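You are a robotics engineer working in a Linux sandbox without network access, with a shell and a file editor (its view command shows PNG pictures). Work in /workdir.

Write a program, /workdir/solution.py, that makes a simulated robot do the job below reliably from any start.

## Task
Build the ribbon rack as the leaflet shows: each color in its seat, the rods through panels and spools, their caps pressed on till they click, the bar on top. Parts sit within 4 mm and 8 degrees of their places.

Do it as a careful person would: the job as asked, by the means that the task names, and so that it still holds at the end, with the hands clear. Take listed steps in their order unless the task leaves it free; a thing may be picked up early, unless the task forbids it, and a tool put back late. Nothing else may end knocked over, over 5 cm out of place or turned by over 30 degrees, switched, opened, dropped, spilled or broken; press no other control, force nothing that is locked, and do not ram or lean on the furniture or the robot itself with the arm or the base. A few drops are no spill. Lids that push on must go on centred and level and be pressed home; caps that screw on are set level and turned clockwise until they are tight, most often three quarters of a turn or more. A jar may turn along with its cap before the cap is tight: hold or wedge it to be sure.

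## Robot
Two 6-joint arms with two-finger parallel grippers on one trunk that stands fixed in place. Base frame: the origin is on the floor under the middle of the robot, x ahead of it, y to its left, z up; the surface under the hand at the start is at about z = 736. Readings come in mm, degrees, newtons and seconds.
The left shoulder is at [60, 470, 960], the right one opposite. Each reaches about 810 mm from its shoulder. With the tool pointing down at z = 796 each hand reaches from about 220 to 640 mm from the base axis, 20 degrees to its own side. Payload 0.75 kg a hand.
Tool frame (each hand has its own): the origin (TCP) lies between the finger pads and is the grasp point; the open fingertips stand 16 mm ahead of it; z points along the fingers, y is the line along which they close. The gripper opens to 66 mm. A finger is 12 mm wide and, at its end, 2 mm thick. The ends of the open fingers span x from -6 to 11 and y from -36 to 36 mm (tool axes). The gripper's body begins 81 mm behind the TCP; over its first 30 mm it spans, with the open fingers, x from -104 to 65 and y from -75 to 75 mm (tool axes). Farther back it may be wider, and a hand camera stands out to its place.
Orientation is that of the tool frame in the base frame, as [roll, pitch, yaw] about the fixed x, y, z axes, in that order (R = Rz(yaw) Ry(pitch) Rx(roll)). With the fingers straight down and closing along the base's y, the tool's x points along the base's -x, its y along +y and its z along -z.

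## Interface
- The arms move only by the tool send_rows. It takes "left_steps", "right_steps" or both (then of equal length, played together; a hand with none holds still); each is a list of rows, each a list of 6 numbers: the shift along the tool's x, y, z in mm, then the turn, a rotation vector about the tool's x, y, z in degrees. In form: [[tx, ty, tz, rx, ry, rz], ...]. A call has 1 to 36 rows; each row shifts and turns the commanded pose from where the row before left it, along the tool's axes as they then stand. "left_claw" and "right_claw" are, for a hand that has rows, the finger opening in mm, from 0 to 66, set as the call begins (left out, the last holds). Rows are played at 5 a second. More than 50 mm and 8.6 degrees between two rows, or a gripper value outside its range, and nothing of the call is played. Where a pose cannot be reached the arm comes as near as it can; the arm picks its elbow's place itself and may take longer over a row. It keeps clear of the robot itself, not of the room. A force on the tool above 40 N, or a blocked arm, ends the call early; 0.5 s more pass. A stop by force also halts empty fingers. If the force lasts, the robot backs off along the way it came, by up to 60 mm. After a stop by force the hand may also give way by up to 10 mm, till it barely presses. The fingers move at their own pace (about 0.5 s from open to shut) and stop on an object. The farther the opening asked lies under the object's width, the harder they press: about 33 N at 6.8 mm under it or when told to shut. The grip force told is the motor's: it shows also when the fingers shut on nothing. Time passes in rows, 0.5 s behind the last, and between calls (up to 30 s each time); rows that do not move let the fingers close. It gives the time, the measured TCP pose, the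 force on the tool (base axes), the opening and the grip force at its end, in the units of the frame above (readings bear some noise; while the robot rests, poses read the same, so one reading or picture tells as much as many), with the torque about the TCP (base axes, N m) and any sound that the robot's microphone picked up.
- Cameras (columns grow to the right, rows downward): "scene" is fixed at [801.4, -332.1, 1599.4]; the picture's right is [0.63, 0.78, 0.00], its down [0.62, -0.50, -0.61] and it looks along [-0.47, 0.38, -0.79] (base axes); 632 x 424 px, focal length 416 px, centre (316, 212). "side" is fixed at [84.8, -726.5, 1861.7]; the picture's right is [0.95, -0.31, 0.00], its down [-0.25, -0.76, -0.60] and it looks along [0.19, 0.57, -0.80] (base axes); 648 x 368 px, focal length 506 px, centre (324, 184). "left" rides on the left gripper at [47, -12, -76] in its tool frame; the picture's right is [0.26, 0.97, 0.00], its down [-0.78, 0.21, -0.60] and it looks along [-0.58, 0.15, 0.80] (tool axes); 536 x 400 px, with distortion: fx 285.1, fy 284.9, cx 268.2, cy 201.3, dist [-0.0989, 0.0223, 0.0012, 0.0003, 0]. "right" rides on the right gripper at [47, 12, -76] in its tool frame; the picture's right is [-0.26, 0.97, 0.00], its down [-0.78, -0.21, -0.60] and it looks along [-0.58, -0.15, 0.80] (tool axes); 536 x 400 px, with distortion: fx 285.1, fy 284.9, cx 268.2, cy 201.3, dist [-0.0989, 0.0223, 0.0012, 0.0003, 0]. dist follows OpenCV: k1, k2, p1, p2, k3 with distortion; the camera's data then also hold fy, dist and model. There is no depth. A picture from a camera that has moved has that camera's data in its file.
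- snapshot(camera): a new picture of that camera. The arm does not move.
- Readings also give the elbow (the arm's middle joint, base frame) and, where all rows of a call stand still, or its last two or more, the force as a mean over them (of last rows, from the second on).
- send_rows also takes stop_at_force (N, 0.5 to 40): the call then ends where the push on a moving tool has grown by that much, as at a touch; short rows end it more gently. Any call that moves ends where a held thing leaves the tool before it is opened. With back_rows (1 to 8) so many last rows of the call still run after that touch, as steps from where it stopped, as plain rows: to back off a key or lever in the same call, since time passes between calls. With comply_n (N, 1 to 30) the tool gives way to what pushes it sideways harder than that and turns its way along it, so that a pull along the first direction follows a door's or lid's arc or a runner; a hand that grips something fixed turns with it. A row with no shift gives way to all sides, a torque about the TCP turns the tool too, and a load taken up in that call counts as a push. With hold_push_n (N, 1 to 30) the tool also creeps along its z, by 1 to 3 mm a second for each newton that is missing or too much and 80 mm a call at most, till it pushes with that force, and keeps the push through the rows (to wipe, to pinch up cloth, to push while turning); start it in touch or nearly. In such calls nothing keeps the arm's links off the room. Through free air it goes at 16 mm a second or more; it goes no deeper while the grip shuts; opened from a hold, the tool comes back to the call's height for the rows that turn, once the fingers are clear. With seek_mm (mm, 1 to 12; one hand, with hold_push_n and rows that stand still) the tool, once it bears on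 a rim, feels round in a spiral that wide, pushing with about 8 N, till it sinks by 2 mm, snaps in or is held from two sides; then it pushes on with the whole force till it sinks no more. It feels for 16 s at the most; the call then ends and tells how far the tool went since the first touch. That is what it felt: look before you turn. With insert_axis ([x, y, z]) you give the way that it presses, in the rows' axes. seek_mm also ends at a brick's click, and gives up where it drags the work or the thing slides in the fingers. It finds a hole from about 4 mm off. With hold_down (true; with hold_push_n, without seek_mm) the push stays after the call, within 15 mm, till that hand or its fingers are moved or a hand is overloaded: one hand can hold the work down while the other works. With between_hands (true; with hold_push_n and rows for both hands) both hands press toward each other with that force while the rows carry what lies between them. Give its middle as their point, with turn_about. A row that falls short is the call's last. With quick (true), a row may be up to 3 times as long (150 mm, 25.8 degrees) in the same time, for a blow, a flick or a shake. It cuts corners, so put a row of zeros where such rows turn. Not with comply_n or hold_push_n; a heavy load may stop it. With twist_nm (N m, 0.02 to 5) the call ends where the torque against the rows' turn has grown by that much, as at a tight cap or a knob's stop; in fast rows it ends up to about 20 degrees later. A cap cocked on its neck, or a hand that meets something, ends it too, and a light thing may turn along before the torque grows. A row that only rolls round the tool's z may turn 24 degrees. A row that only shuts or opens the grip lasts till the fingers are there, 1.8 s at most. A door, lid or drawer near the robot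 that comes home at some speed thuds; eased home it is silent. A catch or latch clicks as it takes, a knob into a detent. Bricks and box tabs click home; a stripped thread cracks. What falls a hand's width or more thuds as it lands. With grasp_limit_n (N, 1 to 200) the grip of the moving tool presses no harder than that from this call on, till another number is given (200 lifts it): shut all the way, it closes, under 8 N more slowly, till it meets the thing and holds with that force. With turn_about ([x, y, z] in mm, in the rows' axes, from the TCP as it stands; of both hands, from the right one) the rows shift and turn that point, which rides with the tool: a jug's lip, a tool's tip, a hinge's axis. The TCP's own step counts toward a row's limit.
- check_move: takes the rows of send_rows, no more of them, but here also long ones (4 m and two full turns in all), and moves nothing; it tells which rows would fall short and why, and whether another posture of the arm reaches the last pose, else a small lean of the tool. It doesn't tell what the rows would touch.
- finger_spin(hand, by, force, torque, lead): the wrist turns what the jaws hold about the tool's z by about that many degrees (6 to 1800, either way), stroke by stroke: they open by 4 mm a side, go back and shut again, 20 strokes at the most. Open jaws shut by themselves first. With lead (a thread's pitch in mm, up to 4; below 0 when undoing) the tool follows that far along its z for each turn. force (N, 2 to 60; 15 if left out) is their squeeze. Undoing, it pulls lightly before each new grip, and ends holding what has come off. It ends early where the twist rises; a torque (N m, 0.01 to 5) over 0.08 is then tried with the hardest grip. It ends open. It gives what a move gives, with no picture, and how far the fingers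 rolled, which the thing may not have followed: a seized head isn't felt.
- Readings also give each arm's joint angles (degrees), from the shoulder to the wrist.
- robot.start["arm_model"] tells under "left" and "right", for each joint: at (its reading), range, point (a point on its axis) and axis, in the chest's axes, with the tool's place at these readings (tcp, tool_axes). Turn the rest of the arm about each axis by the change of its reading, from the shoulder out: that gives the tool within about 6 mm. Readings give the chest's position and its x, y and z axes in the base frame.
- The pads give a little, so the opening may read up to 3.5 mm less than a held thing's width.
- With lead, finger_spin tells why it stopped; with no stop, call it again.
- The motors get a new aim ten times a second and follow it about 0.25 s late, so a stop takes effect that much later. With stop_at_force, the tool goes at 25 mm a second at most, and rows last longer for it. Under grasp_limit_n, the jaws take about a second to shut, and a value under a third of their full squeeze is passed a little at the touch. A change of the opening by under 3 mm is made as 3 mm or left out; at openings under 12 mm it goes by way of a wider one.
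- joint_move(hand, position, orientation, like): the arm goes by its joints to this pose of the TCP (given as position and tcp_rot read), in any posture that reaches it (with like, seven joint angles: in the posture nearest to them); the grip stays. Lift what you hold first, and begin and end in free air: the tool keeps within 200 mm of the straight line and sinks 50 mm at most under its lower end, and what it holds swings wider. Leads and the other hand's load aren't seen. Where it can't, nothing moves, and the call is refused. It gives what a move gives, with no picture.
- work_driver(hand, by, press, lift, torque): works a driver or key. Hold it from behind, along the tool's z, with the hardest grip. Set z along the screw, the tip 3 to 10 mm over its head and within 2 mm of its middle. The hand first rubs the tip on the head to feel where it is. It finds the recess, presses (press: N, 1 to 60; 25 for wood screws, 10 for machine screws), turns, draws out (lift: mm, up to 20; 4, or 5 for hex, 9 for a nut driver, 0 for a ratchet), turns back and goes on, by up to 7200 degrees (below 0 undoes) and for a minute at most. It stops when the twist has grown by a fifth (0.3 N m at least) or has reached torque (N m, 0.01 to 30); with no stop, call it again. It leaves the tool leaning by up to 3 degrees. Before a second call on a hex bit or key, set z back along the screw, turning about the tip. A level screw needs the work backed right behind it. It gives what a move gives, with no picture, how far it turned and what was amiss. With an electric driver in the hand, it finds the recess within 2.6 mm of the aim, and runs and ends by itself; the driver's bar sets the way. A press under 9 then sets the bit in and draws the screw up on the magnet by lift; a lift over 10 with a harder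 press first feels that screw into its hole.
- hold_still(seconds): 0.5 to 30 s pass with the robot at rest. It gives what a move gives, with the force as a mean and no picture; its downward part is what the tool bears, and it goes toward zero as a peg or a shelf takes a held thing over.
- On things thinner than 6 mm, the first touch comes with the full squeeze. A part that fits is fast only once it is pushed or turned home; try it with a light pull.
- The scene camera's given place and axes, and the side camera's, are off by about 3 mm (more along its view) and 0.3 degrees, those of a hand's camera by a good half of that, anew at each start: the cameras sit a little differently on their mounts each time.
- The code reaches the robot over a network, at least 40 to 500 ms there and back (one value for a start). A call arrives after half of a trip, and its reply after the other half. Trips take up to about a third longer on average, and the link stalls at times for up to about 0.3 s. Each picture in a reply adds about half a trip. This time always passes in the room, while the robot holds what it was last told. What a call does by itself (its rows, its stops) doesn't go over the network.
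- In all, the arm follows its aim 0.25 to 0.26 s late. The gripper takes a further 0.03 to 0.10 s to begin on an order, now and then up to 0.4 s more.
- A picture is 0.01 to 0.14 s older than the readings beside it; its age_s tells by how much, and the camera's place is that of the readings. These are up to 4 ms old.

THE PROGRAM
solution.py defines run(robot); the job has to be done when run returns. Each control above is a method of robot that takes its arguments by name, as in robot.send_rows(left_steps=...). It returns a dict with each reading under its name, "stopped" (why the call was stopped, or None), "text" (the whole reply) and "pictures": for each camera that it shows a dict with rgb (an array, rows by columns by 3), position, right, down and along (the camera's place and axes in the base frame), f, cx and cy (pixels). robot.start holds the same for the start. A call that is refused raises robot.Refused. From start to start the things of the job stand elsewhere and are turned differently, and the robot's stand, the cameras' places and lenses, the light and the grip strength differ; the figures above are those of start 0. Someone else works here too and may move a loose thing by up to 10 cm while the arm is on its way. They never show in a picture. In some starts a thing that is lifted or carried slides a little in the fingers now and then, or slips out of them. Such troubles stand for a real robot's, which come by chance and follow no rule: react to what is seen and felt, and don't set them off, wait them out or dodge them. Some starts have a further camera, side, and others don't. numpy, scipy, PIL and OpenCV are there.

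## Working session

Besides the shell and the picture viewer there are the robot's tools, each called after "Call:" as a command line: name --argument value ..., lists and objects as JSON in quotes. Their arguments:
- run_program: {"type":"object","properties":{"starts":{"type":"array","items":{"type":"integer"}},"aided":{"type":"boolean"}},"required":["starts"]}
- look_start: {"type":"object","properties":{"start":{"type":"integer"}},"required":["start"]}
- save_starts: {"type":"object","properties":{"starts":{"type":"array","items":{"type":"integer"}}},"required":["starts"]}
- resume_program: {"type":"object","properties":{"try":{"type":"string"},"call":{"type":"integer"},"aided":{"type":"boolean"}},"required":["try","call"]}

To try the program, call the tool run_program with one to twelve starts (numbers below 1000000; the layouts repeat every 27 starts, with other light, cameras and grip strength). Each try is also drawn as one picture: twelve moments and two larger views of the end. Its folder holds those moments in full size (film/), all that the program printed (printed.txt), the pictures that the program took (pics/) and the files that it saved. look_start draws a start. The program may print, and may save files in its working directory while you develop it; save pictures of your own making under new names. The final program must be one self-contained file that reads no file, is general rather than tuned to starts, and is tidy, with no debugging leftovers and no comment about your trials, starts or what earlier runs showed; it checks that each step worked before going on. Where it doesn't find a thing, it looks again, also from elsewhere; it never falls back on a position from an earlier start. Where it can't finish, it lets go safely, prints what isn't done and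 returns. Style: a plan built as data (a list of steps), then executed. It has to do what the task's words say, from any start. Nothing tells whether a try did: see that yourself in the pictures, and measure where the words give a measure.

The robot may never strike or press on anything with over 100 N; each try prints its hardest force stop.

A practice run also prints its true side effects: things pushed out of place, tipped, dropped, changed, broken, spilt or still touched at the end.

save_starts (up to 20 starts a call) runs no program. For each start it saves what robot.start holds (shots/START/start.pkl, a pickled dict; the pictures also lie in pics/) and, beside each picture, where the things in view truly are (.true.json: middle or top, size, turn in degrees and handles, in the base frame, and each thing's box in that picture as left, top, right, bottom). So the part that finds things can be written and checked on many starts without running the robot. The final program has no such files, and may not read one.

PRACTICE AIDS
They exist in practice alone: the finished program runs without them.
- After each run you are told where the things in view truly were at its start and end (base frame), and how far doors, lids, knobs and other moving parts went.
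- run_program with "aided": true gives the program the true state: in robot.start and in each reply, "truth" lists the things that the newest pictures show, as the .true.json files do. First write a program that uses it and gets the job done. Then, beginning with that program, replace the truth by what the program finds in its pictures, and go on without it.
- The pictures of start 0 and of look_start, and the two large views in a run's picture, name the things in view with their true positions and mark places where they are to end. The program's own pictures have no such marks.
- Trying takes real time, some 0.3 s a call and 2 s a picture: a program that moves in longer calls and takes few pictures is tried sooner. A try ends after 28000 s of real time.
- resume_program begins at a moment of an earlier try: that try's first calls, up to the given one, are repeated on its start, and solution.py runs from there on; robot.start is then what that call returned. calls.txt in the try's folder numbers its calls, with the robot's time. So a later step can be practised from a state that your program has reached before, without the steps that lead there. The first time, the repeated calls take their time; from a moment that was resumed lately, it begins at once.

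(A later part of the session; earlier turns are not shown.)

```bash
cd /workdir/dev && ls && wc -l src/*.py wrap.py && cat mk.sh && cat wrap.py
```

```text
a5.py
a6.py
armfit.py
ba.py
ba_state.pkl
cams82.pkl
dims.json
edges.py
fing.json
fing.py
kin.py
kp.py
kp2.py
lib.py
lk.py
meas0.py
mk.sh
o2.py
o3.py
o4.py
o5.py
o6.py
old_choose_handover.py
old_reach_handover.py
old_skills.py
ortho.py
pm.py
src
src_bak3
sub.py
t_col.py
t_find.py
t_find2.py
t_lo.py
t_p2.py
t_plan.py
t_s4.py
t_sc.py
t_top.py
t_v.py
t_v2.py
util.py
wrap.py
x1.py
x2.py
x3.py
x4.py
x5.py
x6.py
x_common.py
   91 src/00_head.py
   62 src/10_solids.py
  129 src/20_kit.py
  179 src/30_picture.py
   55 src/40_kin.py
  159 src/50_world.py
  210 src/60_sight.py
   84 src/70_drive.py
   85 src/72_reach.py
   69 src/75_body.py
  160 src/80_moves.py
   86 src/82_choose.py
  224 src/85_build.py
   28 src/90_plan.py
   57 wrap.py
 1678 total
#!/bin/bash
# mk.sh LAST [RESUME] [SKIP]
cd /workdir/dev; (cat src/*.py wrap.py; echo "LAST=${1:-99}; RESUME='${2:+/workdir/runs/$2}'; SKIP=[${3}]") > ../solution.py; python -m py_compile ../solution.py
[ -n "$2" ] && python -c "import pickle;print('call',pickle.load(open('/workdir/runs/$2','rb'))[1])"; true


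# ======================= development wrapper =======================
import pickle, time, os, json, traceback, zlib
np.set_printoptions(precision=2, suppress=True, linewidth=220)
class _Proxy:
    def __init__(s, robot): s.r = robot; s.n = 0; s.start = robot.start; s.Refused = robot.Refused; s.truth = robot.start.get('truth')
    def __getattr__(s, k):
        f = getattr(s.r, k)
        def g(**a):
            s.n += 1; out = f(**a)
            if out.get('truth'): s.truth = out['truth']
            if k == 'snapshot': s.pic = out['pictures'][a['camera']]
            else:
                extra = {x: out[x] for x in out if 'sound' in x or 'heard' in x}
                if out['stopped'] or extra or 'reach' in out['text']: note('REPLY', out['stopped'], extra, [l for l in out['text'].split('\n') if not l.startswith(('left', 'right', 'chest', 't:', 'truth'))])
            return out
        return g
_LOG = open('log.txt', 'w'); _P = [None]; _T0 = time.time()
def note(*a):
    f = lambda x: ('%.2f' % x) if isinstance(x, (float, np.floating)) else '(' + ' '.join(map(f, x)) + ')' if isinstance(x, tuple) else str(x)
    print('[%d]' % (_P[0].n if _P[0] else 0), *map(f, a), file=_LOG, flush=True)
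_snap = Body.snapshot
def _snapshot(self, camera):
    s = _snap(self, camera); os.makedirs('looks', exist_ok=True)
    d = dict(self.robot.pic); d['rgb'] = cv2.imencode('.png', np.asarray(d['rgb']))[1]
    open('looks/%04d.pkl' % self.robot.n, 'wb').write(zlib.compress(pickle.dumps((camera, d, vars(self.world), self.robot.truth)), 1))
    return s
Body.snapshot = _snapshot
_follow = Body.follow
def _f(self, hand, waypoints, pace, *a, **k):
    q0 = self.world.joints[hand]; r = _follow(self, hand, waypoints, pace, *a, **k); q = self.world.joints[hand]
    note('  mv', hand[0], self.world.pose(hand)[:3, 3].round(1), 'dq', (waypoints[-1] - q0) / DEG, 'short', (waypoints[-1] - q) / DEG, 'F', self.reply[hand + '_ft_force'], 'w', self.world.opening[hand])
    return r
Body.follow = _f
def run(robot):
    P = _P[0] = _Proxy(robot); first = 0
    if RESUME:
        first, P.n, w, d, rest = pickle.load(open(RESUME, 'rb'))
        b = Builder.__new__(Builder); vars(b).update(rest); b.robot = P; b.world = World(); vars(b.world).update(w); b.drives = {}
        for h in HANDS: b.drives[h] = Drive.__new__(Drive); vars(b.drives[h]).update(d[h])
        b._read(robot.start)
    else: b = Builder(P)
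    i = -1
    try:
        if not RESUME: b.find_kit()
        for i, (action, *details) in enumerate(PLAN):
            if i < first or i in SKIP: continue
            pickle.dump((i, P.n, vars(b.world), {h: vars(b.drives[h]) for h in HANDS}, {k: v for k, v in vars(b).items() if k not in ('robot', 'world', 'drives', 'reply')}), open('ck%02d.pkl' % i, 'wb'))
            if i > LAST: break
            note('STEP', i, action, details[:1], 'real %.0f' % (time.time() - _T0), 't', b.reply['t'])
            b.carry_out(action, *details)
        else:
            pickle.dump((i + 1, P.n, vars(b.world), {h: vars(b.drives[h]) for h in HANDS}, {k: v for k, v in vars(b).items() if k not in ('robot', 'world', 'drives', 'reply')}), open('ck%02d.pkl' % (i + 1), 'wb'))
    except Exception:
        note(traceback.format_exc()); print('step', i, traceback.format_exc().strip().split('\n')[-1][:200])
    note('END real %.0f' % (time.time() - _T0))
```

```bash
cd /workdir/dev && cat src/85_build.py src/90_plan.py
```

```text
# ---------------------------------------------------------------------------------------------------
# The steps of the job

# Per kind of part: its points that enter a seat first, how truly they have to come (along the seat's axes),
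# at which distances from home the way in is checked, and whether the other hand has to watch.
Fitting = collections.namedtuple("Fitting", "points tolerance stages watched")
FITTING = dict(
    spool=Fitting([(0, -14, -18), (0, 14, -18)], (0.9, 1.5, 2), (-0.5,), False),
    panel=Fitting([(0, -25, -TENON_LENGTH), (0, 25, -TENON_LENGTH)], (0.6, 0.65, 1.8), (9, -0.5), True),
    rod=Fitting([(ROD_LENGTH, 0, 0)], (2, 1, 1), (155, 110, 65, 28, 8, -0.5), False),
    cap=Fitting([(-8.5, 0, 0)], (2, 0.8, 0.8), (4,), False),
    bar=Fitting([(-PANEL_X, 0, 0), (PANEL_X, 0, 0)], (0.8, 0.6, 1.8), (8, -0.5), True))
PRESSES = (0, 6, 12, 18, 24, 30, 36)  # N
IN_PLACE = play(3, 6)
ATTEMPTS = 7


def off_axis(name, pose, seat):
    """The angle by which a part is turned from the nearest of its symmetric poses in a seat."""
    turned = inverse(pose) @ seat.pose @ HANDLING[kind_of(name)].symmetries
    return Rotation.from_matrix(turned[:, :3, :3]).magnitude().min()


class Builder(Chooser):
    """Carries out the steps of the plan."""

    def find_kit(self):
        self.search(["stand", "second tray", "base", "cradle", "first tray", "bar"], if_seen=["printer"])
        if self.world.pose("base")[1, 0] > 0:
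            self.world.hand_over("base", "table", turn(Z, np.pi))

    def offset(self, name, seat):
        """How far a part is from a seat, in the holder's axes."""
        return self.world.pose(name, seat.holder)[:3, 3] - seat.pose[:3, 3]

    def is_seated(self, name, seat):
        return (self.world.parent.get(name) == seat.holder and np.linalg.norm(self.offset(name, seat)) < IN_PLACE[0]
                and off_axis(name, self.world.local[name], seat) < IN_PLACE[3])

    def grasp(self, hand, name, aim):
        """Shuts the fingers on a part, with the tool at that pose on it."""
        world, handling = self.world, HANDLING[kind_of(name)]
        self.travel(hand, world.pose(name) @ aim @ shift(z=-HOVER))
        self.insist(self.look(hand, name), name, [play(0, 0), play(4, 8)])
        way = -(world.pose(name) @ aim)[:3, 2]
        self.approach(hand, world.pose(name) @ aim @ shift(z=-18), way, claw=handling.opening)
        self.look(hand, name)
        self.align(hand, world.pose(name) @ aim, way, np.eye(4), [(3, 0, 10)], (1.3, 1, 1.3))
        self.set_claw(hand, 0)
        note("grasp", name, world.opening[hand], self.reply[f"{hand}_grip_force"])
        if not self.grips(hand, name):
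            raise Trouble(f"the {name} is not between the fingers")

    def grips(self, hand, name):
        return -5 < self.world.opening[hand] - HANDLING[kind_of(name)].width < 3

    def take(self, name, transfer):
        """Picks a part up, or draws it out if it is stuck halfway into its seat."""
        world, hand, holder, seat = self.world, transfer.hand, self.world.parent[name], SEATS[name]
        along = self.offset(name, seat) @ seat.way
        engaged = along < seat.entry and np.linalg.norm(self.offset(name, seat) - along * seat.way) < 5
        self.park(other(hand))
        self.grasp(hand, name, transfer.aim)
        world.put(name, hand, inverse(transfer.grip), free_play(name, play(1.5, 2.5)))
        if holder != "table":
            world.loosen(holder, play((1.5, 1.5, 0), (0, 0, 1)))
        way_out = world.pose("base")[:3, :3] @ seat.way * (seat.entry + STAND_OFF - along) if engaged else LIFT * Z
        self.slide(hand, shift(*way_out) @ world.pose(hand), 1.5 * SLOW)
        self.look(hand, "base" if holder == "table" else holder)
        note("in hand", step_between(inverse(transfer.grip), world.local[name]) / play(1, 1))

    def pick(self, name, seat):
        """Sees to it that a hand holds the part, or its twin if that is easier to get, and tells where it is to go."""
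        transfer = self.choose(name, seat)
        twin = name.replace("first", "second")
        if twin != name and self.world.parent[name] == self.world.parent.get(twin) != "base":
            rival = self.choose(twin, seat)
            if rival.cost < transfer.cost:
                self.world.swap(name, twin)
                transfer = rival
        note("choice", transfer.cost, transfer.hand, transfer.seat.holder, transfer.seat.pose[:3, 3], "lean", np.arccos(-transfer.grip[2, 2]) / DEG)
        if np.isinf(transfer.cost):
            raise Trouble(f"the {name} is out of reach")
        if self.world.parent[name] not in HANDS:
            self.take(name, transfer)
        return transfer

    def tool_at(self, name, transfer, distance, aside=0.0):
        """The tool's pose that has the part so far before its seat."""
        return (self.world.pose(transfer.seat.holder) @ shift(*distance * transfer.seat.way + aside) @ transfer.goal
                @ self.world.pose(transfer.hand, name))

    def lead_in(self, name, transfer):
        """Lines the held part up with its seat and moves it in. Where it catches, it comes again a little aside."""
        world, hand, seat, fitting = self.world, transfer.hand, transfer.seat, FITTING[kind_of(name)]
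        tool_at = functools.partial(self.tool_at, name, transfer)
        way = world.pose(seat.holder)[:3, :3] @ seat.way
        self.travel(hand, shift(z=12) @ tool_at(seat.entry + STAND_OFF))
        watched = fitting.watched and self.watch(other(hand), world.pose(name)[:3, 3] - 20 * Z)

        def distance_seen():
            for camera in [other(hand)] * bool(watched) + [hand]:
                self.look(camera, seat.holder)
            if np.any(np.array(gap_between(world.pose(hand, name), transfer.grip)) > (7, 10 * DEG)):
                raise Trouble(f"the {name} has slid in the fingers")
            return self.offset(name, seat) @ seat.way

        distance = distance_seen()
        try:
            for attempt in range(8):
                aside = 0.35 * attempt ** 0.8 * turn(seat.way, 2.4 * attempt)[:3, 1] * fitting.tolerance
                if distance > seat.entry - 5:
                    self.approach(hand, tool_at(seat.entry + 8), way)
                    distance = distance_seen()
                    self.align(hand, tool_at(seat.entry + 2.5, aside), way,
                               world.local[name] @ inverse(transfer.goal) @ seat.pose, fitting.points, fitting.tolerance)
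                for stage in [stage for stage in fitting.stages if stage < min(distance, seat.entry)]:
                    self.slide(hand, tool_at(stage, aside), SLOW if stage < 20 else 2 * SLOW, touching=True)
                    world.loosen(seat.holder, play((1.5, 1.5, 0), (0, 0, 0.8)))
                    world.loosen(name, free_play(name, play(0.4, 0.8)))
                    distance = distance_seen()
                    note(" stage", stage, self.offset(name, seat), step_between(seat.pose, world.pose(name, seat.holder) @ inverse(transfer.goal) @ seat.pose)[3:] / DEG)
                    if distance > stage + 3.5:
                        break
                else:
                    return
                note("CAUGHT", name, distance)
                self.slide(hand, tool_at(distance + 8), touching=True)
            raise Trouble(f"the {name} does not go in")
        except Trouble:
            self.withdraw(name, transfer)
            raise

    def withdraw(self, name, transfer):
        """Takes the hand back along the way into the seat, so that it is free to rise."""
        seat, hand = transfer.seat, transfer.hand
        if self.grips(hand, name) and self.world.lineage(seat.holder):
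            length = max(0, seat.entry + 10 - self.offset(name, seat) @ seat.way)
            self.slide(hand, shift(*self.world.pose(seat.holder)[:3, :3] @ seat.way * length) @ self.world.pose(hand),
                       touching=True)

    def open_and_leave(self, hand):
        self.set_claw(hand, min(WIDE_OPEN, self.world.opening[hand] + LET_GO + 1))
        self.slide(hand, self.world.pose(hand) @ shift(z=-HOVER))
        self.set_claw(hand, WIDE_OPEN)

    def let_go(self, name, transfer):
        """Leaves the part and looks where it has come to rest."""
        world, holder = self.world, transfer.seat.holder
        world.put(name, holder, transfer.goal, play(0, 0))
        world.loosen(holder, play((0.7, 0.7, 0), (0, 0, 0.4)))
        self.open_and_leave(transfer.hand)
        sight = self.look(transfer.hand, name)
        self.insist(sight, name, [play((3, 0.4, 0.4), 0.2) if kind_of(name) == "rod" else play(1.2, 2), play(6, 12)])
        note("seated", name, self.offset(name, transfer.seat), off_axis(name, world.local[name], transfer.seat) / DEG, sight.edge_match(world, [name]), sight.colour_match(world, [name]))

    def squeeze(self, starts, ends, way, forces):
        """Takes the hands from some joint readings to others while their push on each other changes evenly."""
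        rows = {}
        for hand in HANDS:
            push, point = -SIDE[hand] * way, apply(self.world.pose(hand), 10 * Z)
            torques = joint_twists(hand, self.world.true_joints(hand, ends[hand])).T @ np.r_[push, np.cross(point, push)] / 1000
            rows[hand] = self.drives[hand].rows(starts[hand], np.linspace(starts[hand], ends[hand], 6)[1:],
                                                np.outer(np.linspace(*forces, 6), torques))
        self.send(rows)
        for hand in HANDS:
            note("squeeze", forces, hand, self.world.pose(hand, "base")[:3, 3], (ends[hand] - self.world.joints[hand]) / DEG, self.reply[f"{hand}_ft_force"], self.world.opening[hand])
            note("SQ", json.dumps([hand, forces, self.world.joints[hand].tolist(), joints_for(hand, self.drives[hand].command).tolist(), self.reply[f"{hand}_ft_force"], self.reply[f"{hand}_wrist_torque"], ends[hand].tolist(), way.tolist()]))
        return re.search("snap|click", str(self.reply.get("heard"))) is not None

    def set_in(self, name, seat):
        """Moves a part to its seat, or one stop nearer to it. True once it is seen there."""
        transfer = self.pick(name, seat)
        self.lead_in(name, transfer)
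        self.let_go(name, transfer)
        return self.is_seated(name, seat)

    def press_on(self, name, seat, rod):
        """Like set_in, for a cap: the left hand holds the rod against the push. True once it has clicked."""
        world, transfer, clicked = self.world, self.pick(name, seat), False
        if transfer.seat is seat:
            aims, costs = self.taking_costs("left", rod)
            self.grasp("left", rod, aims.reshape(-1, 4, 4)[np.argmin(costs + HANDLING["rod"].grip_costs)])
        self.lead_in(name, transfer)
        if transfer.seat is seat:
            way, starts = world.pose("base")[:3, :3] @ seat.way, dict(world.joints)
            ends = dict(starts, right=world.readings_for("right", self.tool_at(name, transfer, 0)))
            for forces in itertools.pairwise(PRESSES):
                clicked, starts = self.squeeze(starts, ends, way, forces), ends
                if clicked:
                    break
            clicked |= self.squeeze(ends, ends, way, (forces[1], 0))
            world.loosen("base", play((3, 3, 0), (0, 0, 2)))
            self.open_and_leave("left")
        self.let_go(name, transfer)
        return clicked

    def recover(self):
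        """Gets both hands into free air, and notes what they no longer hold."""
        world = self.world
        for hand in HANDS:
            for name in world.things(hand):
                if not self.grips(hand, name):
                    world.forget(name)
            with contextlib.suppress(Trouble, self.robot.Refused):
                if not world.things(hand):
                    self.open_and_leave(hand)

    def carry_out(self, action, name, *details):
        """Works at a step of the plan till it is done."""
        for attempt in range(ATTEMPTS):
            try:
                lost = [thing for thing in SHAPES if thing not in self.world.parent and thing != "printer"]
                if lost:
                    self.search(lost)
                if getattr(self, action)(name, *details):
                    return
            except (Trouble, self.robot.Refused) as trouble:
                print(f"Trouble with the {name}: {trouble}")
                note("TROUBLE", trouble)
                self.recover()
        raise Trouble(f"the {name} is not in its place after {ATTEMPTS} attempts")


# ---------------------------------------------------------------------------------------------------
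# The plan, in the leaflet's order. In the base, x runs to the right and y to the back.

def spool_row(y, *colours):
    return [("set_in", f"{colour} spool", Seat(shift((number - 2) * SEAT_PITCH, y, AXIS_Z), Z, DIVIDER_HEIGHT))
            for number, colour in enumerate(colours)]


PLAN = [
    *spool_row(ROW_Y, "purple", "pink", "teal", "brown", "black"),
    *spool_row(-ROW_Y, "red", "orange", "yellow", "green", "blue"),
    ("set_in", "first panel", Seat(shift(-PANEL_X, 0, PANEL_Z), Z, TENON_LENGTH)),
    ("set_in", "second panel", Seat(shift(PANEL_X, 0, PANEL_Z), Z, TENON_LENGTH)),
    ("set_in", "first rod", Seat(shift(-PANEL_X - 5, ROW_Y, AXIS_Z), -X, ROD_LENGTH)),
    ("set_in", "second rod", Seat(shift(-PANEL_X - 5, -ROW_Y, AXIS_Z), -X, ROD_LENGTH)),
    ("press_on", "first cap", Seat(shift(CAP_X, ROW_Y, AXIS_Z), X, CAP_BORE, hands=["right"]), "first rod"),
    ("press_on", "second cap", Seat(shift(CAP_X, -ROW_Y, AXIS_Z), X, CAP_BORE, hands=["right"]), "second rod"),
    ("set_in", "bar", Seat(shift(z=PANEL_Z + NOTCH_Z - BAR_NOTCH), Z, PANEL_TOP - NOTCH_Z + BAR_NOTCH))]


SEATS = {name: seat for _, name, seat, *_ in PLAN}


def run(robot):
    builder = Builder(robot)
    builder.find_kit()
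    for step in PLAN:
        builder.carry_out(*step)
```

```bash
cd /workdir/dev && cat src/00_head.py src/20_kit.py src/40_kin.py src/50_world.py
```

```text
"""Builds the ribbon rack with two soft arms.

The cameras' pictures are matched against models of the parts; one Kalman filter holds the places of
all things together with the errors of the arms and the cameras. The job is the list PLAN at the end
of this file. Lengths are in mm, angles in radians, forces in N.
"""
import collections
import contextlib
import copy
import functools
import itertools
import re

import cv2
import numpy as np
from scipy.spatial.transform import Rotation

DEG = np.pi / 180
X, Y, Z = np.eye(3)
HANDS = ("left", "right")


class Trouble(Exception):
    """A step did not work out."""


# ---------------------------------------------------------------------------------------------------
# Rigid motions

def unit(v):
    return v / np.maximum(np.linalg.norm(v, axis=-1, keepdims=True), 1e-12)


def skew(v):
    return np.array([[0, -v[2], v[1]], [v[2], 0, -v[0]], [-v[1], v[0], 0]], float)


def shift(x=0.0, y=0.0, z=0.0):
    pose = np.eye(4)
    pose[:3, 3] = x, y, z
    return pose


def turn(axis, angle):
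    k, pose = skew(axis), np.eye(4)
    pose[:3, :3] += np.sin(angle) * k + (1 - np.cos(angle)) * k @ k
    return pose


def inverse(pose):
    back = np.eye(4)
    back[:3, :3] = pose[:3, :3].T
    back[:3, 3] = -pose[:3, 3] @ pose[:3, :3]
    return back


def apply(pose, points):
    return np.asarray(points, float) @ pose[:3, :3].T + pose[:3, 3]


def from_step(step):
    """The pose that a shift followed by a rotation vector leads to."""
    pose = turn(unit(np.asarray(step[3:], float)), np.linalg.norm(step[3:]))
    pose[:3, 3] = step[:3]
    return pose


def step_between(a, b):
    """The shift and rotation vector that lead from pose a to pose b, in the axes of a."""
    between = inverse(a) @ b
    return np.r_[between[:3, 3], Rotation.from_matrix(between[:3, :3]).as_rotvec()]


def gap_between(a, b):
    """Distance and angle between two poses."""
    step = step_between(a, b)
    return np.linalg.norm(step[:3]), np.linalg.norm(step[3:])


def adjoint(pose):
    """Maps a small step in the axes of the pose to the same motion in the axes that it is given in."""
    out = np.zeros((6, 6))
    out[:3, :3] = out[3:, 3:] = pose[:3, :3]
    out[:3, 3:] = skew(pose[:3, 3]) @ pose[:3, :3]
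    return out


def heading(pose):
    return np.arctan2(pose[1, 0], pose[0, 0])


# ---------------------------------------------------------------------------------------------------
# The kit. Round parts have their axis along x; holders have their origin on the table.

COLOURS = dict(  # as multiples of the table's grey
    table=(1, 1, 1), oak=(1.04, .79, .54), pine=(1, .8, .56), white=(.88, .84, .76), slate=(.42, .43, .47),
    bore=(.25, .21, .17), slot=(.45, .3, .17), finger=(.16, .15, .13), bulk=(.16, .15, .13), cap=(.36, .8, .77),
    red=(.85, .21, .16), orange=(1.15, .6, .17), yellow=(1.1, .9, .15), green=(.39, .73, .31),
    blue=(.26, .44, .87), purple=(.53, .29, .67), pink=(1.18, .72, .83), teal=(.15, .6, .58),
    brown=(.6, .35, .2), black=(.17, .15, .15), flange=(.88, .84, .76), paper=(1.4, 1.4, 1.4))
STUFFS = list(COLOURS)
TABLE, BULK = STUFFS.index("table"), STUFFS.index("bulk")
PAINTED = [number for number, stuff in enumerate(STUFFS) if stuff not in ("bore", "slot", "finger", "flange")]
TABLE_LEVEL, DARK_LEVEL = 140.0, 8.0
LOG_COLOURS = np.log(np.array(list(COLOURS.values())) * TABLE_LEVEL + DARK_LEVEL)

PLATE_TOP, ROW_Y, SEAT_PITCH, PANEL_X = 18.0, 36.0, 26.2, 75.5
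HOLE_Z, NOTCH_Z, PANEL_TOP, TENON_LENGTH = 22.8, 67.0, 81.0, 15.0
ROD_LENGTH, HEAD_LENGTH, BAR_NOTCH = 172.3, 17.0, 6.0
PANEL_Z, AXIS_Z, DIVIDER_HEIGHT, CAP_X, CAP_BORE = 18.6, 41.4, 14.0, 89.5, 11.0


def seats(y, z, count, height, stuff):
    """Two sloping rails with dividers between them."""
    rail, end = ((10.4, 0), (20.3, 0), (20.3, 7.3), (17.2, 7.3)), count * SEAT_PITCH / 2 + 1.4
    ridge = ((-1.5, 0), (1.5, 0), (1.5, height - 4), (0.5, height), (-0.5, height), (-1.5, height - 4))
    return ([prism(-end, end, [(y + side * a, z + b) for a, b in rail], stuff) for side in (-1, 1)]
            + [Solid(*[[(x + a, y + side * 14, z + b) for a, b in ridge] for side in (-1, 1)], stuff)
               for x in (np.arange(count + 1) - count / 2) * SEAT_PITCH])


def base_shape():
    solids = [box((-100, 100), (-70, 70), (0, PLATE_TOP), "oak")]
    for side in (-1, 1):
        solids.append(box(side * PANEL_X + np.r_[-5.75, 5.75], (-25.8, 25.8), (17, PLATE_TOP + 0.02), "slot"))
        solids += seats(side * ROW_Y, PLATE_TOP, 5, DIVIDER_HEIGHT, "pine")
    return Shape(solids)


def spool_shape(colour):
    return Shape([drum(-10.4, 10.4, 21.7, colour), drum(-11.1, -9.7, 23, "flange"), drum(9.7, 11.1, 23, "flange"),
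                  drum(-11.12, 11.12, 16.8, colour), drum(-11.14, 11.14, 9.5, "flange"),
                  drum(-11.16, 11.16, 6.2, "bore")])


def panel_shape():
    outline = [(-66, 0), (66, 0), (66, 45.3), (40.5, NOTCH_Z), (-40.5, NOTCH_Z), (-66, 45.3)]
    solids = [prism(-5, 5, outline, "white"), box((-5, 5), (-25, 25), (-TENON_LENGTH, 0), "white")]
    for side in (-1, 1):
        ear = [(side * y, z) for y, z in ((6.75, NOTCH_Z), (40.5, NOTCH_Z), (24, PANEL_TOP), (6.75, PANEL_TOP))]
        solids += [prism(-5, 5, ear, "white"), drum(-5.02, 5.02, 4.5, "bore", side * ROW_Y, HOLE_Z)]
    return Shape(solids)


def rod_shape():
    return Shape([drum(-HEAD_LENGTH, 0, 11, "pine"), drum(-1, ROD_LENGTH - 5.5, 3.9, "pine"),
                  drum(ROD_LENGTH - 5.5, ROD_LENGTH, 3.9, "pine", end_radius=1.7)])


def cap_shape():
    return Shape([drum(-8.5, 8.5, 10.8, "cap"), drum(-8.52, 0, 4, "finger")])


def bar_shape():
    feet = ((-94, -PANEL_X - 5.8), (5.8 - PANEL_X, PANEL_X - 5.8), (PANEL_X + 5.8, 94))
    return Shape([box((-94, 94), (-6, 6), (BAR_NOTCH, 18), "oak")]
                 + [box(xs, (-6, 6), (0, BAR_NOTCH), "oak") for xs in feet])


def tray_shape():
    return Shape([box((-123, 123), (-24, 24), (0, 5), "slate")] + seats(0, 5, 9, 7.5, "slate"))


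def stand_shape():
    return Shape([box((-25, 75), (-60, 60), (0, 17.5), "slate"), box((75, 165), (-60, 60), (0, 7), "slate")])


def cradle_shape():
    return Shape([box((-7.2, 163.5), (-40, 40), (0, 4.6), "slate")]
                 + [box((x - 4, x + 4), ys, (4.6, 21.8), "slate") for x in (16, 140.7)
                    for ys in ((-40, -30), (-22, 22), (30, 40))])


def printer_shape():
    return Shape([box((-55, 55), (-60, 60), (0, 70), "slate"), box((-87, 33), (-40, 40), (70, 71), "paper")])


@functools.lru_cache
def finger_shape(opening):
    """Both fingers in the tool's axes, from sections given as (z, least x, most x, inner face, outer face)."""
    def piece(side, stuff, *sections):
        return Solid(*[[(x, side * (opening / 2 + y), z) for x, y in ((a, near), (b, near), (b, far), (a, far))]
                       for z, a, b, near, far in sections], stuff)

    widest = (-41, -32, 33, 3, 27)
    return Shape([solid for side in (-1, 1) for solid in (
        piece(side, "finger", (16, -0.8, 9.6, 0, 0.3), (-20, -13.4, 15.7, 3.4, 19.5)),
        piece(side, "bulk", (-15, -14, 17, 1, 19), widest),
        piece(side, "bulk", widest, (-72, -28, 28, 3, 32)))])


def tray(*colours):
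    return {f"{colour} spool": shift(2 * SEAT_PITCH * (place - 2), 0, 28.5) for place, colour in enumerate(colours)}


PACKING = {  # what stands on the table, with the parts that come in it
    "base": {},
    "first tray": tray("teal", "yellow", "black", "red", "purple"),
    "second tray": tray("green", "brown", "orange", "pink", "blue"),
    "stand": {"first panel": shift(0, 0, 18.4), "second panel": shift(50, 0, 18.4),
              "first cap": shift(134.8, 28.9, 18.5), "second cap": shift(134.8, -28.9, 18.5)},
    "cradle": {"first rod": shift(0, 26, 20.7), "second rod": shift(0, -26, 20.7)},
    "bar": {},
    "printer": {}}


def kind_of(name):
    return name.split()[-1]


def shape_of(name):
    makers = dict(base=base_shape, tray=tray_shape, stand=stand_shape, cradle=cradle_shape, bar=bar_shape,
                  printer=printer_shape, panel=panel_shape, rod=rod_shape, cap=cap_shape,
                  spool=lambda: spool_shape(name.split()[0]))
    return makers[kind_of(name)]()


SHAPES = {name: shape_of(name) for holder, parts in PACKING.items() for name in (holder, *parts)}


# ---------------------------------------------------------------------------------------------------
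# Kinematics

SIDE = dict(left=-1, right=1)
SHOULDER = dict(left=np.array([60, 470, 960.0]), right=np.array([60, -470, 960.0]))
LINKS = ((0, 0, 0), (0, 0, 0), (59.55, 0, 300), (0, 0, 200), (0, 0, 100), (0, 0, 199.75))
MASSES = ((1, 0.8, (20, 0, 200)), (2, 0.32, (0, 0, 100)), (3, 0.41, (0, 0, 50)), (4, 0.12, (0, 0, 45)),
          (5, 0.55, (-5, 0, -95)))  # link, kg, middle


def link_frames(hand, joints):
    """The frames of the six links (the last is the tool's) and the joints' axes, in the base frame."""
    pose, frames, axes = shift(*SHOULDER[hand]), [], []
    for link, axis, angle in zip(LINKS, (SIDE[hand] * Z, Y, Y, SIDE[hand] * Z, Y, SIDE[hand] * Z), joints):
        pose = pose @ shift(*link) @ turn(axis, angle)
        frames.append(pose)
        axes.append(pose[:3, :3] @ axis)
    return np.array(frames), np.array(axes)


def tool_pose(hand, joints):
    return link_frames(hand, joints)[0][-1]


def joint_twists(hand, joints):
    """The motion in the base frame that a small turn of each joint makes, one column a joint."""
    frames, axes = link_frames(hand, joints)
    return np.c_[np.cross(frames[:, :3, 3], axes), axes].T


def gravity_torques(hand, joints):
    """What the arm's own weight does to each joint, in N m."""
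    frames, axes = link_frames(hand, joints)
    torques = np.zeros(6)
    for link, mass, middle in MASSES:
        levers = apply(frames[link], middle) - frames[:link + 1, :3, 3]
        torques[:link + 1] += np.sum(axes[:link + 1] * np.cross(levers, -9.81e-3 * mass * Z), 1)
    return torques


def joints_for(hand, poses):
    """Joint angles for one tool pose or a stack of them. Out of reach, the elbow comes out stretched."""
    wrist = poses[..., :3, 3] - LINKS[5][2] * poses[..., :3, 2] - SHOULDER[hand]
    swing, out = np.arctan2(wrist[..., 1], wrist[..., 0]), np.hypot(wrist[..., 0], wrist[..., 1])
    upper, fore, crank = np.linalg.norm(LINKS[2]), LINKS[3][2] + LINKS[4][2], np.arctan2(LINKS[2][0], LINKS[2][2])
    bend = np.arccos(np.clip((np.sum(wrist ** 2, -1) - upper ** 2 - fore ** 2) / (2 * upper * fore), -1, 1))
    lift = np.arctan2(out, wrist[..., 2]) - np.arctan2(fore * np.sin(bend), upper + fore * np.cos(bend))
    forearm = Rotation.from_euler("ZY", np.stack([swing, lift + bend], -1).reshape(-1, 2)).as_matrix()
    rest = np.swapaxes(forearm.reshape(poses[..., :3, :3].shape), -1, -2) @ poses[..., :3, :3]
    return np.stack([SIDE[hand] * swing, lift - crank, bend + crank,
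                     SIDE[hand] * np.arctan2(rest[..., 1, 2], rest[..., 0, 2]),
                     np.arccos(np.clip(rest[..., 2, 2], -1, 1)),
                     SIDE[hand] * np.arctan2(rest[..., 2, 1], -rest[..., 2, 0])], -1)


# ---------------------------------------------------------------------------------------------------
# What is known about the room

def play(mm, degrees):
    """Spreads of a pose along and about its three axes, each given as one number or as three."""
    return np.r_[np.ones(3) * mm, np.ones(3) * DEG * degrees]


CAMERAS = ("left", "right", "scene", "side")
TABLE_HEIGHT = 740.0
ARM_ERROR = np.array([1.3, 1.3, 1.3, 3.5, 3, 3.5, 0.15, 0.2]) * DEG  # joints' zeros; sag per N m of two joints
SEATED = play(0.4, 0.6)
HAND_SLACK, HAND_RATTLE = play(1.2, 0.35), play(0.35, 0.12)


class World:
    """A tree of frames with one Kalman filter over all of them and over the errors of both arms."""

    def __init__(self):
        names = ["table", *HANDS, *(f"{camera} camera" for camera in CAMERAS), *SHAPES]
        self.slot = {name: np.arange(6) + 6 * number for number, name in enumerate(names)}
        self.arm_slot = {hand: np.arange(8) + 6 * len(names) + 8 * number for number, hand in enumerate(HANDS)}
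        self.covariance = np.diag(np.r_[np.zeros(6 * len(names)), ARM_ERROR, ARM_ERROR] ** 2)
        self.arm_error = {hand: np.zeros(8) for hand in HANDS}
        self.parent, self.local, self.joints, self.opening = {}, {}, {}, {}
        self.put("table", None, shift(z=TABLE_HEIGHT), play((0, 0, 10), 0))
        for hand in HANDS:
            self.put(hand, None, np.eye(4), HAND_SLACK)
        for holder, parts in PACKING.items():
            for part, pose in parts.items():
                self.put(part, holder, pose, SEATED)

    def copy(self):
        return copy.deepcopy(self)

    def become(self, other):
        vars(self).update(vars(other.copy()))

    def put(self, name, parent, local, spread):
        """Places a frame anew, forgetting what was known about it."""
        self.parent[name], self.local[name] = parent, local
        self.covariance[self.slot[name]] = self.covariance[:, self.slot[name]] = 0
        self.loosen(name, spread)

    def forget(self, name):
        self.parent.pop(name, None)

    def swap(self, one, another):
        """Lets two parts of the same shape trade their names."""
        for table in (self.slot, self.parent, self.local):
            table[one], table[another] = table[another], table[one]

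    def loosen(self, name, spread, about=np.eye(4)):
        """Allows for a motion of that spread, in the axes of a pose that is given in the frame."""
        root = adjoint(about) * spread
        self.covariance[np.ix_(self.slot[name], self.slot[name])] += root @ root.T

    def lineage(self, name):
        """The frame and those that carry it; empty if its place is not known."""
        line = []
        while name in self.parent:
            line.append(name)
            name = self.parent[name]
        return line if name is None else []

    def things(self, within=None):
        """The things whose place is known, or those of them that a frame carries (itself included)."""
        return [name for name in SHAPES if (within or name) in self.lineage(name)]

    def shape(self, name):
        return finger_shape(round(self.opening[name], 1)) if name in HANDS else SHAPES[name]

    def _error_terms(self, hand, joints):
        return np.c_[np.eye(6), np.diag(gravity_torques(hand, joints))[:, 1:3]]

    def true_joints(self, hand, readings):
        return readings + self._error_terms(hand, readings) @ self.arm_error[hand]

    def readings_for(self, hand, pose):
        """The joint readings at which the tool truly has that pose."""
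        true = joints_for(hand, pose @ inverse(self.local[hand]))
        readings = true.copy()
        for _ in range(2):
            readings += true - self.true_joints(hand, readings)
        return readings

    def pose(self, name, seen_from=None):
        pose = np.eye(4)
        for frame in self.lineage(name):
            pose = self.local[frame] @ pose
            if frame in HANDS:
                pose = tool_pose(frame, self.true_joints(frame, self.joints[frame])) @ pose
        return inverse(self.pose(seen_from)) @ pose if seen_from else pose

    def slopes(self, name):
        """How the frame moves in the base frame with each of the filter's unknowns."""
        slopes = np.zeros((6, len(self.covariance)))
        for frame in self.lineage(name):
            slopes[:, self.slot[frame]] = adjoint(self.pose(frame))
            if frame in HANDS:
                twists = joint_twists(frame, self.true_joints(frame, self.joints[frame]))
                slopes[:, self.arm_slot[frame]] = twists @ self._error_terms(frame, self.joints[frame])
        return slopes

    def _relative_slopes(self, name, other):
        return adjoint(inverse(self.pose(name))) @ (self.slopes(name) - self.slopes(other))

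    def doubt(self, name, other):
        """The spread in mm of a frame's place as seen from another."""
        slopes = self._relative_slopes(name, other)[:3]
        return np.sqrt(np.trace(slopes @ self.covariance @ slopes.T))

    def _redefine(self, name, rows):
        change = np.eye(len(self.covariance))
        change[self.slot[name]] = rows
        self.covariance = change @ self.covariance @ change.T

    def hand_over(self, name, parent, symmetry=np.eye(4)):
        """From now on the thing moves with that parent. Its frame may be turned by one of its symmetries."""
        self._redefine(name, adjoint(inverse(symmetry)) @ self._relative_slopes(name, parent))
        self.local[name] = self.pose(name, parent) @ symmetry
        self.parent[name] = parent

    def read_arm(self, hand, joints, opening):
        """Takes new readings. The farther the arm went, the less of the hand's known slack still holds."""
        way = np.linalg.norm(joints - self.joints.get(hand, joints))
        self.joints[hand], self.opening[hand] = joints, opening
        if way > 0.25 * DEG:
            kept = np.exp(-way / (60 * DEG))
            self._redefine(hand, kept * np.eye(len(self.covariance))[self.slot[hand]])
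            self.local[hand] = from_step(kept * step_between(np.eye(4), self.local[hand]))
            self.loosen(hand, np.sqrt((1 - kept ** 2) * HAND_SLACK ** 2 + HAND_RATTLE ** 2))

    def correct(self, step):
        for name in self.local:
            self.local[name] = self.local[name] @ from_step(step[self.slot[name]])
        for hand in HANDS:
            self.arm_error[hand] = self.arm_error[hand] + step[self.arm_slot[hand]]

    def modes(self, slopes):
        """Independent changes of the unknowns, each of one spread, that span what those slopes can show."""
        values, vectors = np.linalg.eigh(slopes @ self.covariance @ slopes.T)
        shown = values > 1e-5
        return self.covariance @ slopes.T @ vectors[:, shown] / np.sqrt(values[shown])

    def learn(self, modes, information):
        eye = np.eye(len(information))
        self.covariance = self.covariance - modes @ (eye - np.linalg.inv(eye + information)) @ modes.T

    def tie(self, name, other, pose, spread):
        """Takes in that the frame has that pose in the other one, to within that spread."""
        slopes = self._relative_slopes(name, other) / spread[:, None]
        modes = self.modes(slopes)
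        pull = slopes @ modes
        miss = step_between(self.pose(name, other), pose) / spread
        self.correct(modes @ np.linalg.solve(np.eye(modes.shape[1]) + pull.T @ pull, pull.T @ miss))
        self.learn(modes, pull.T @ pull)
```

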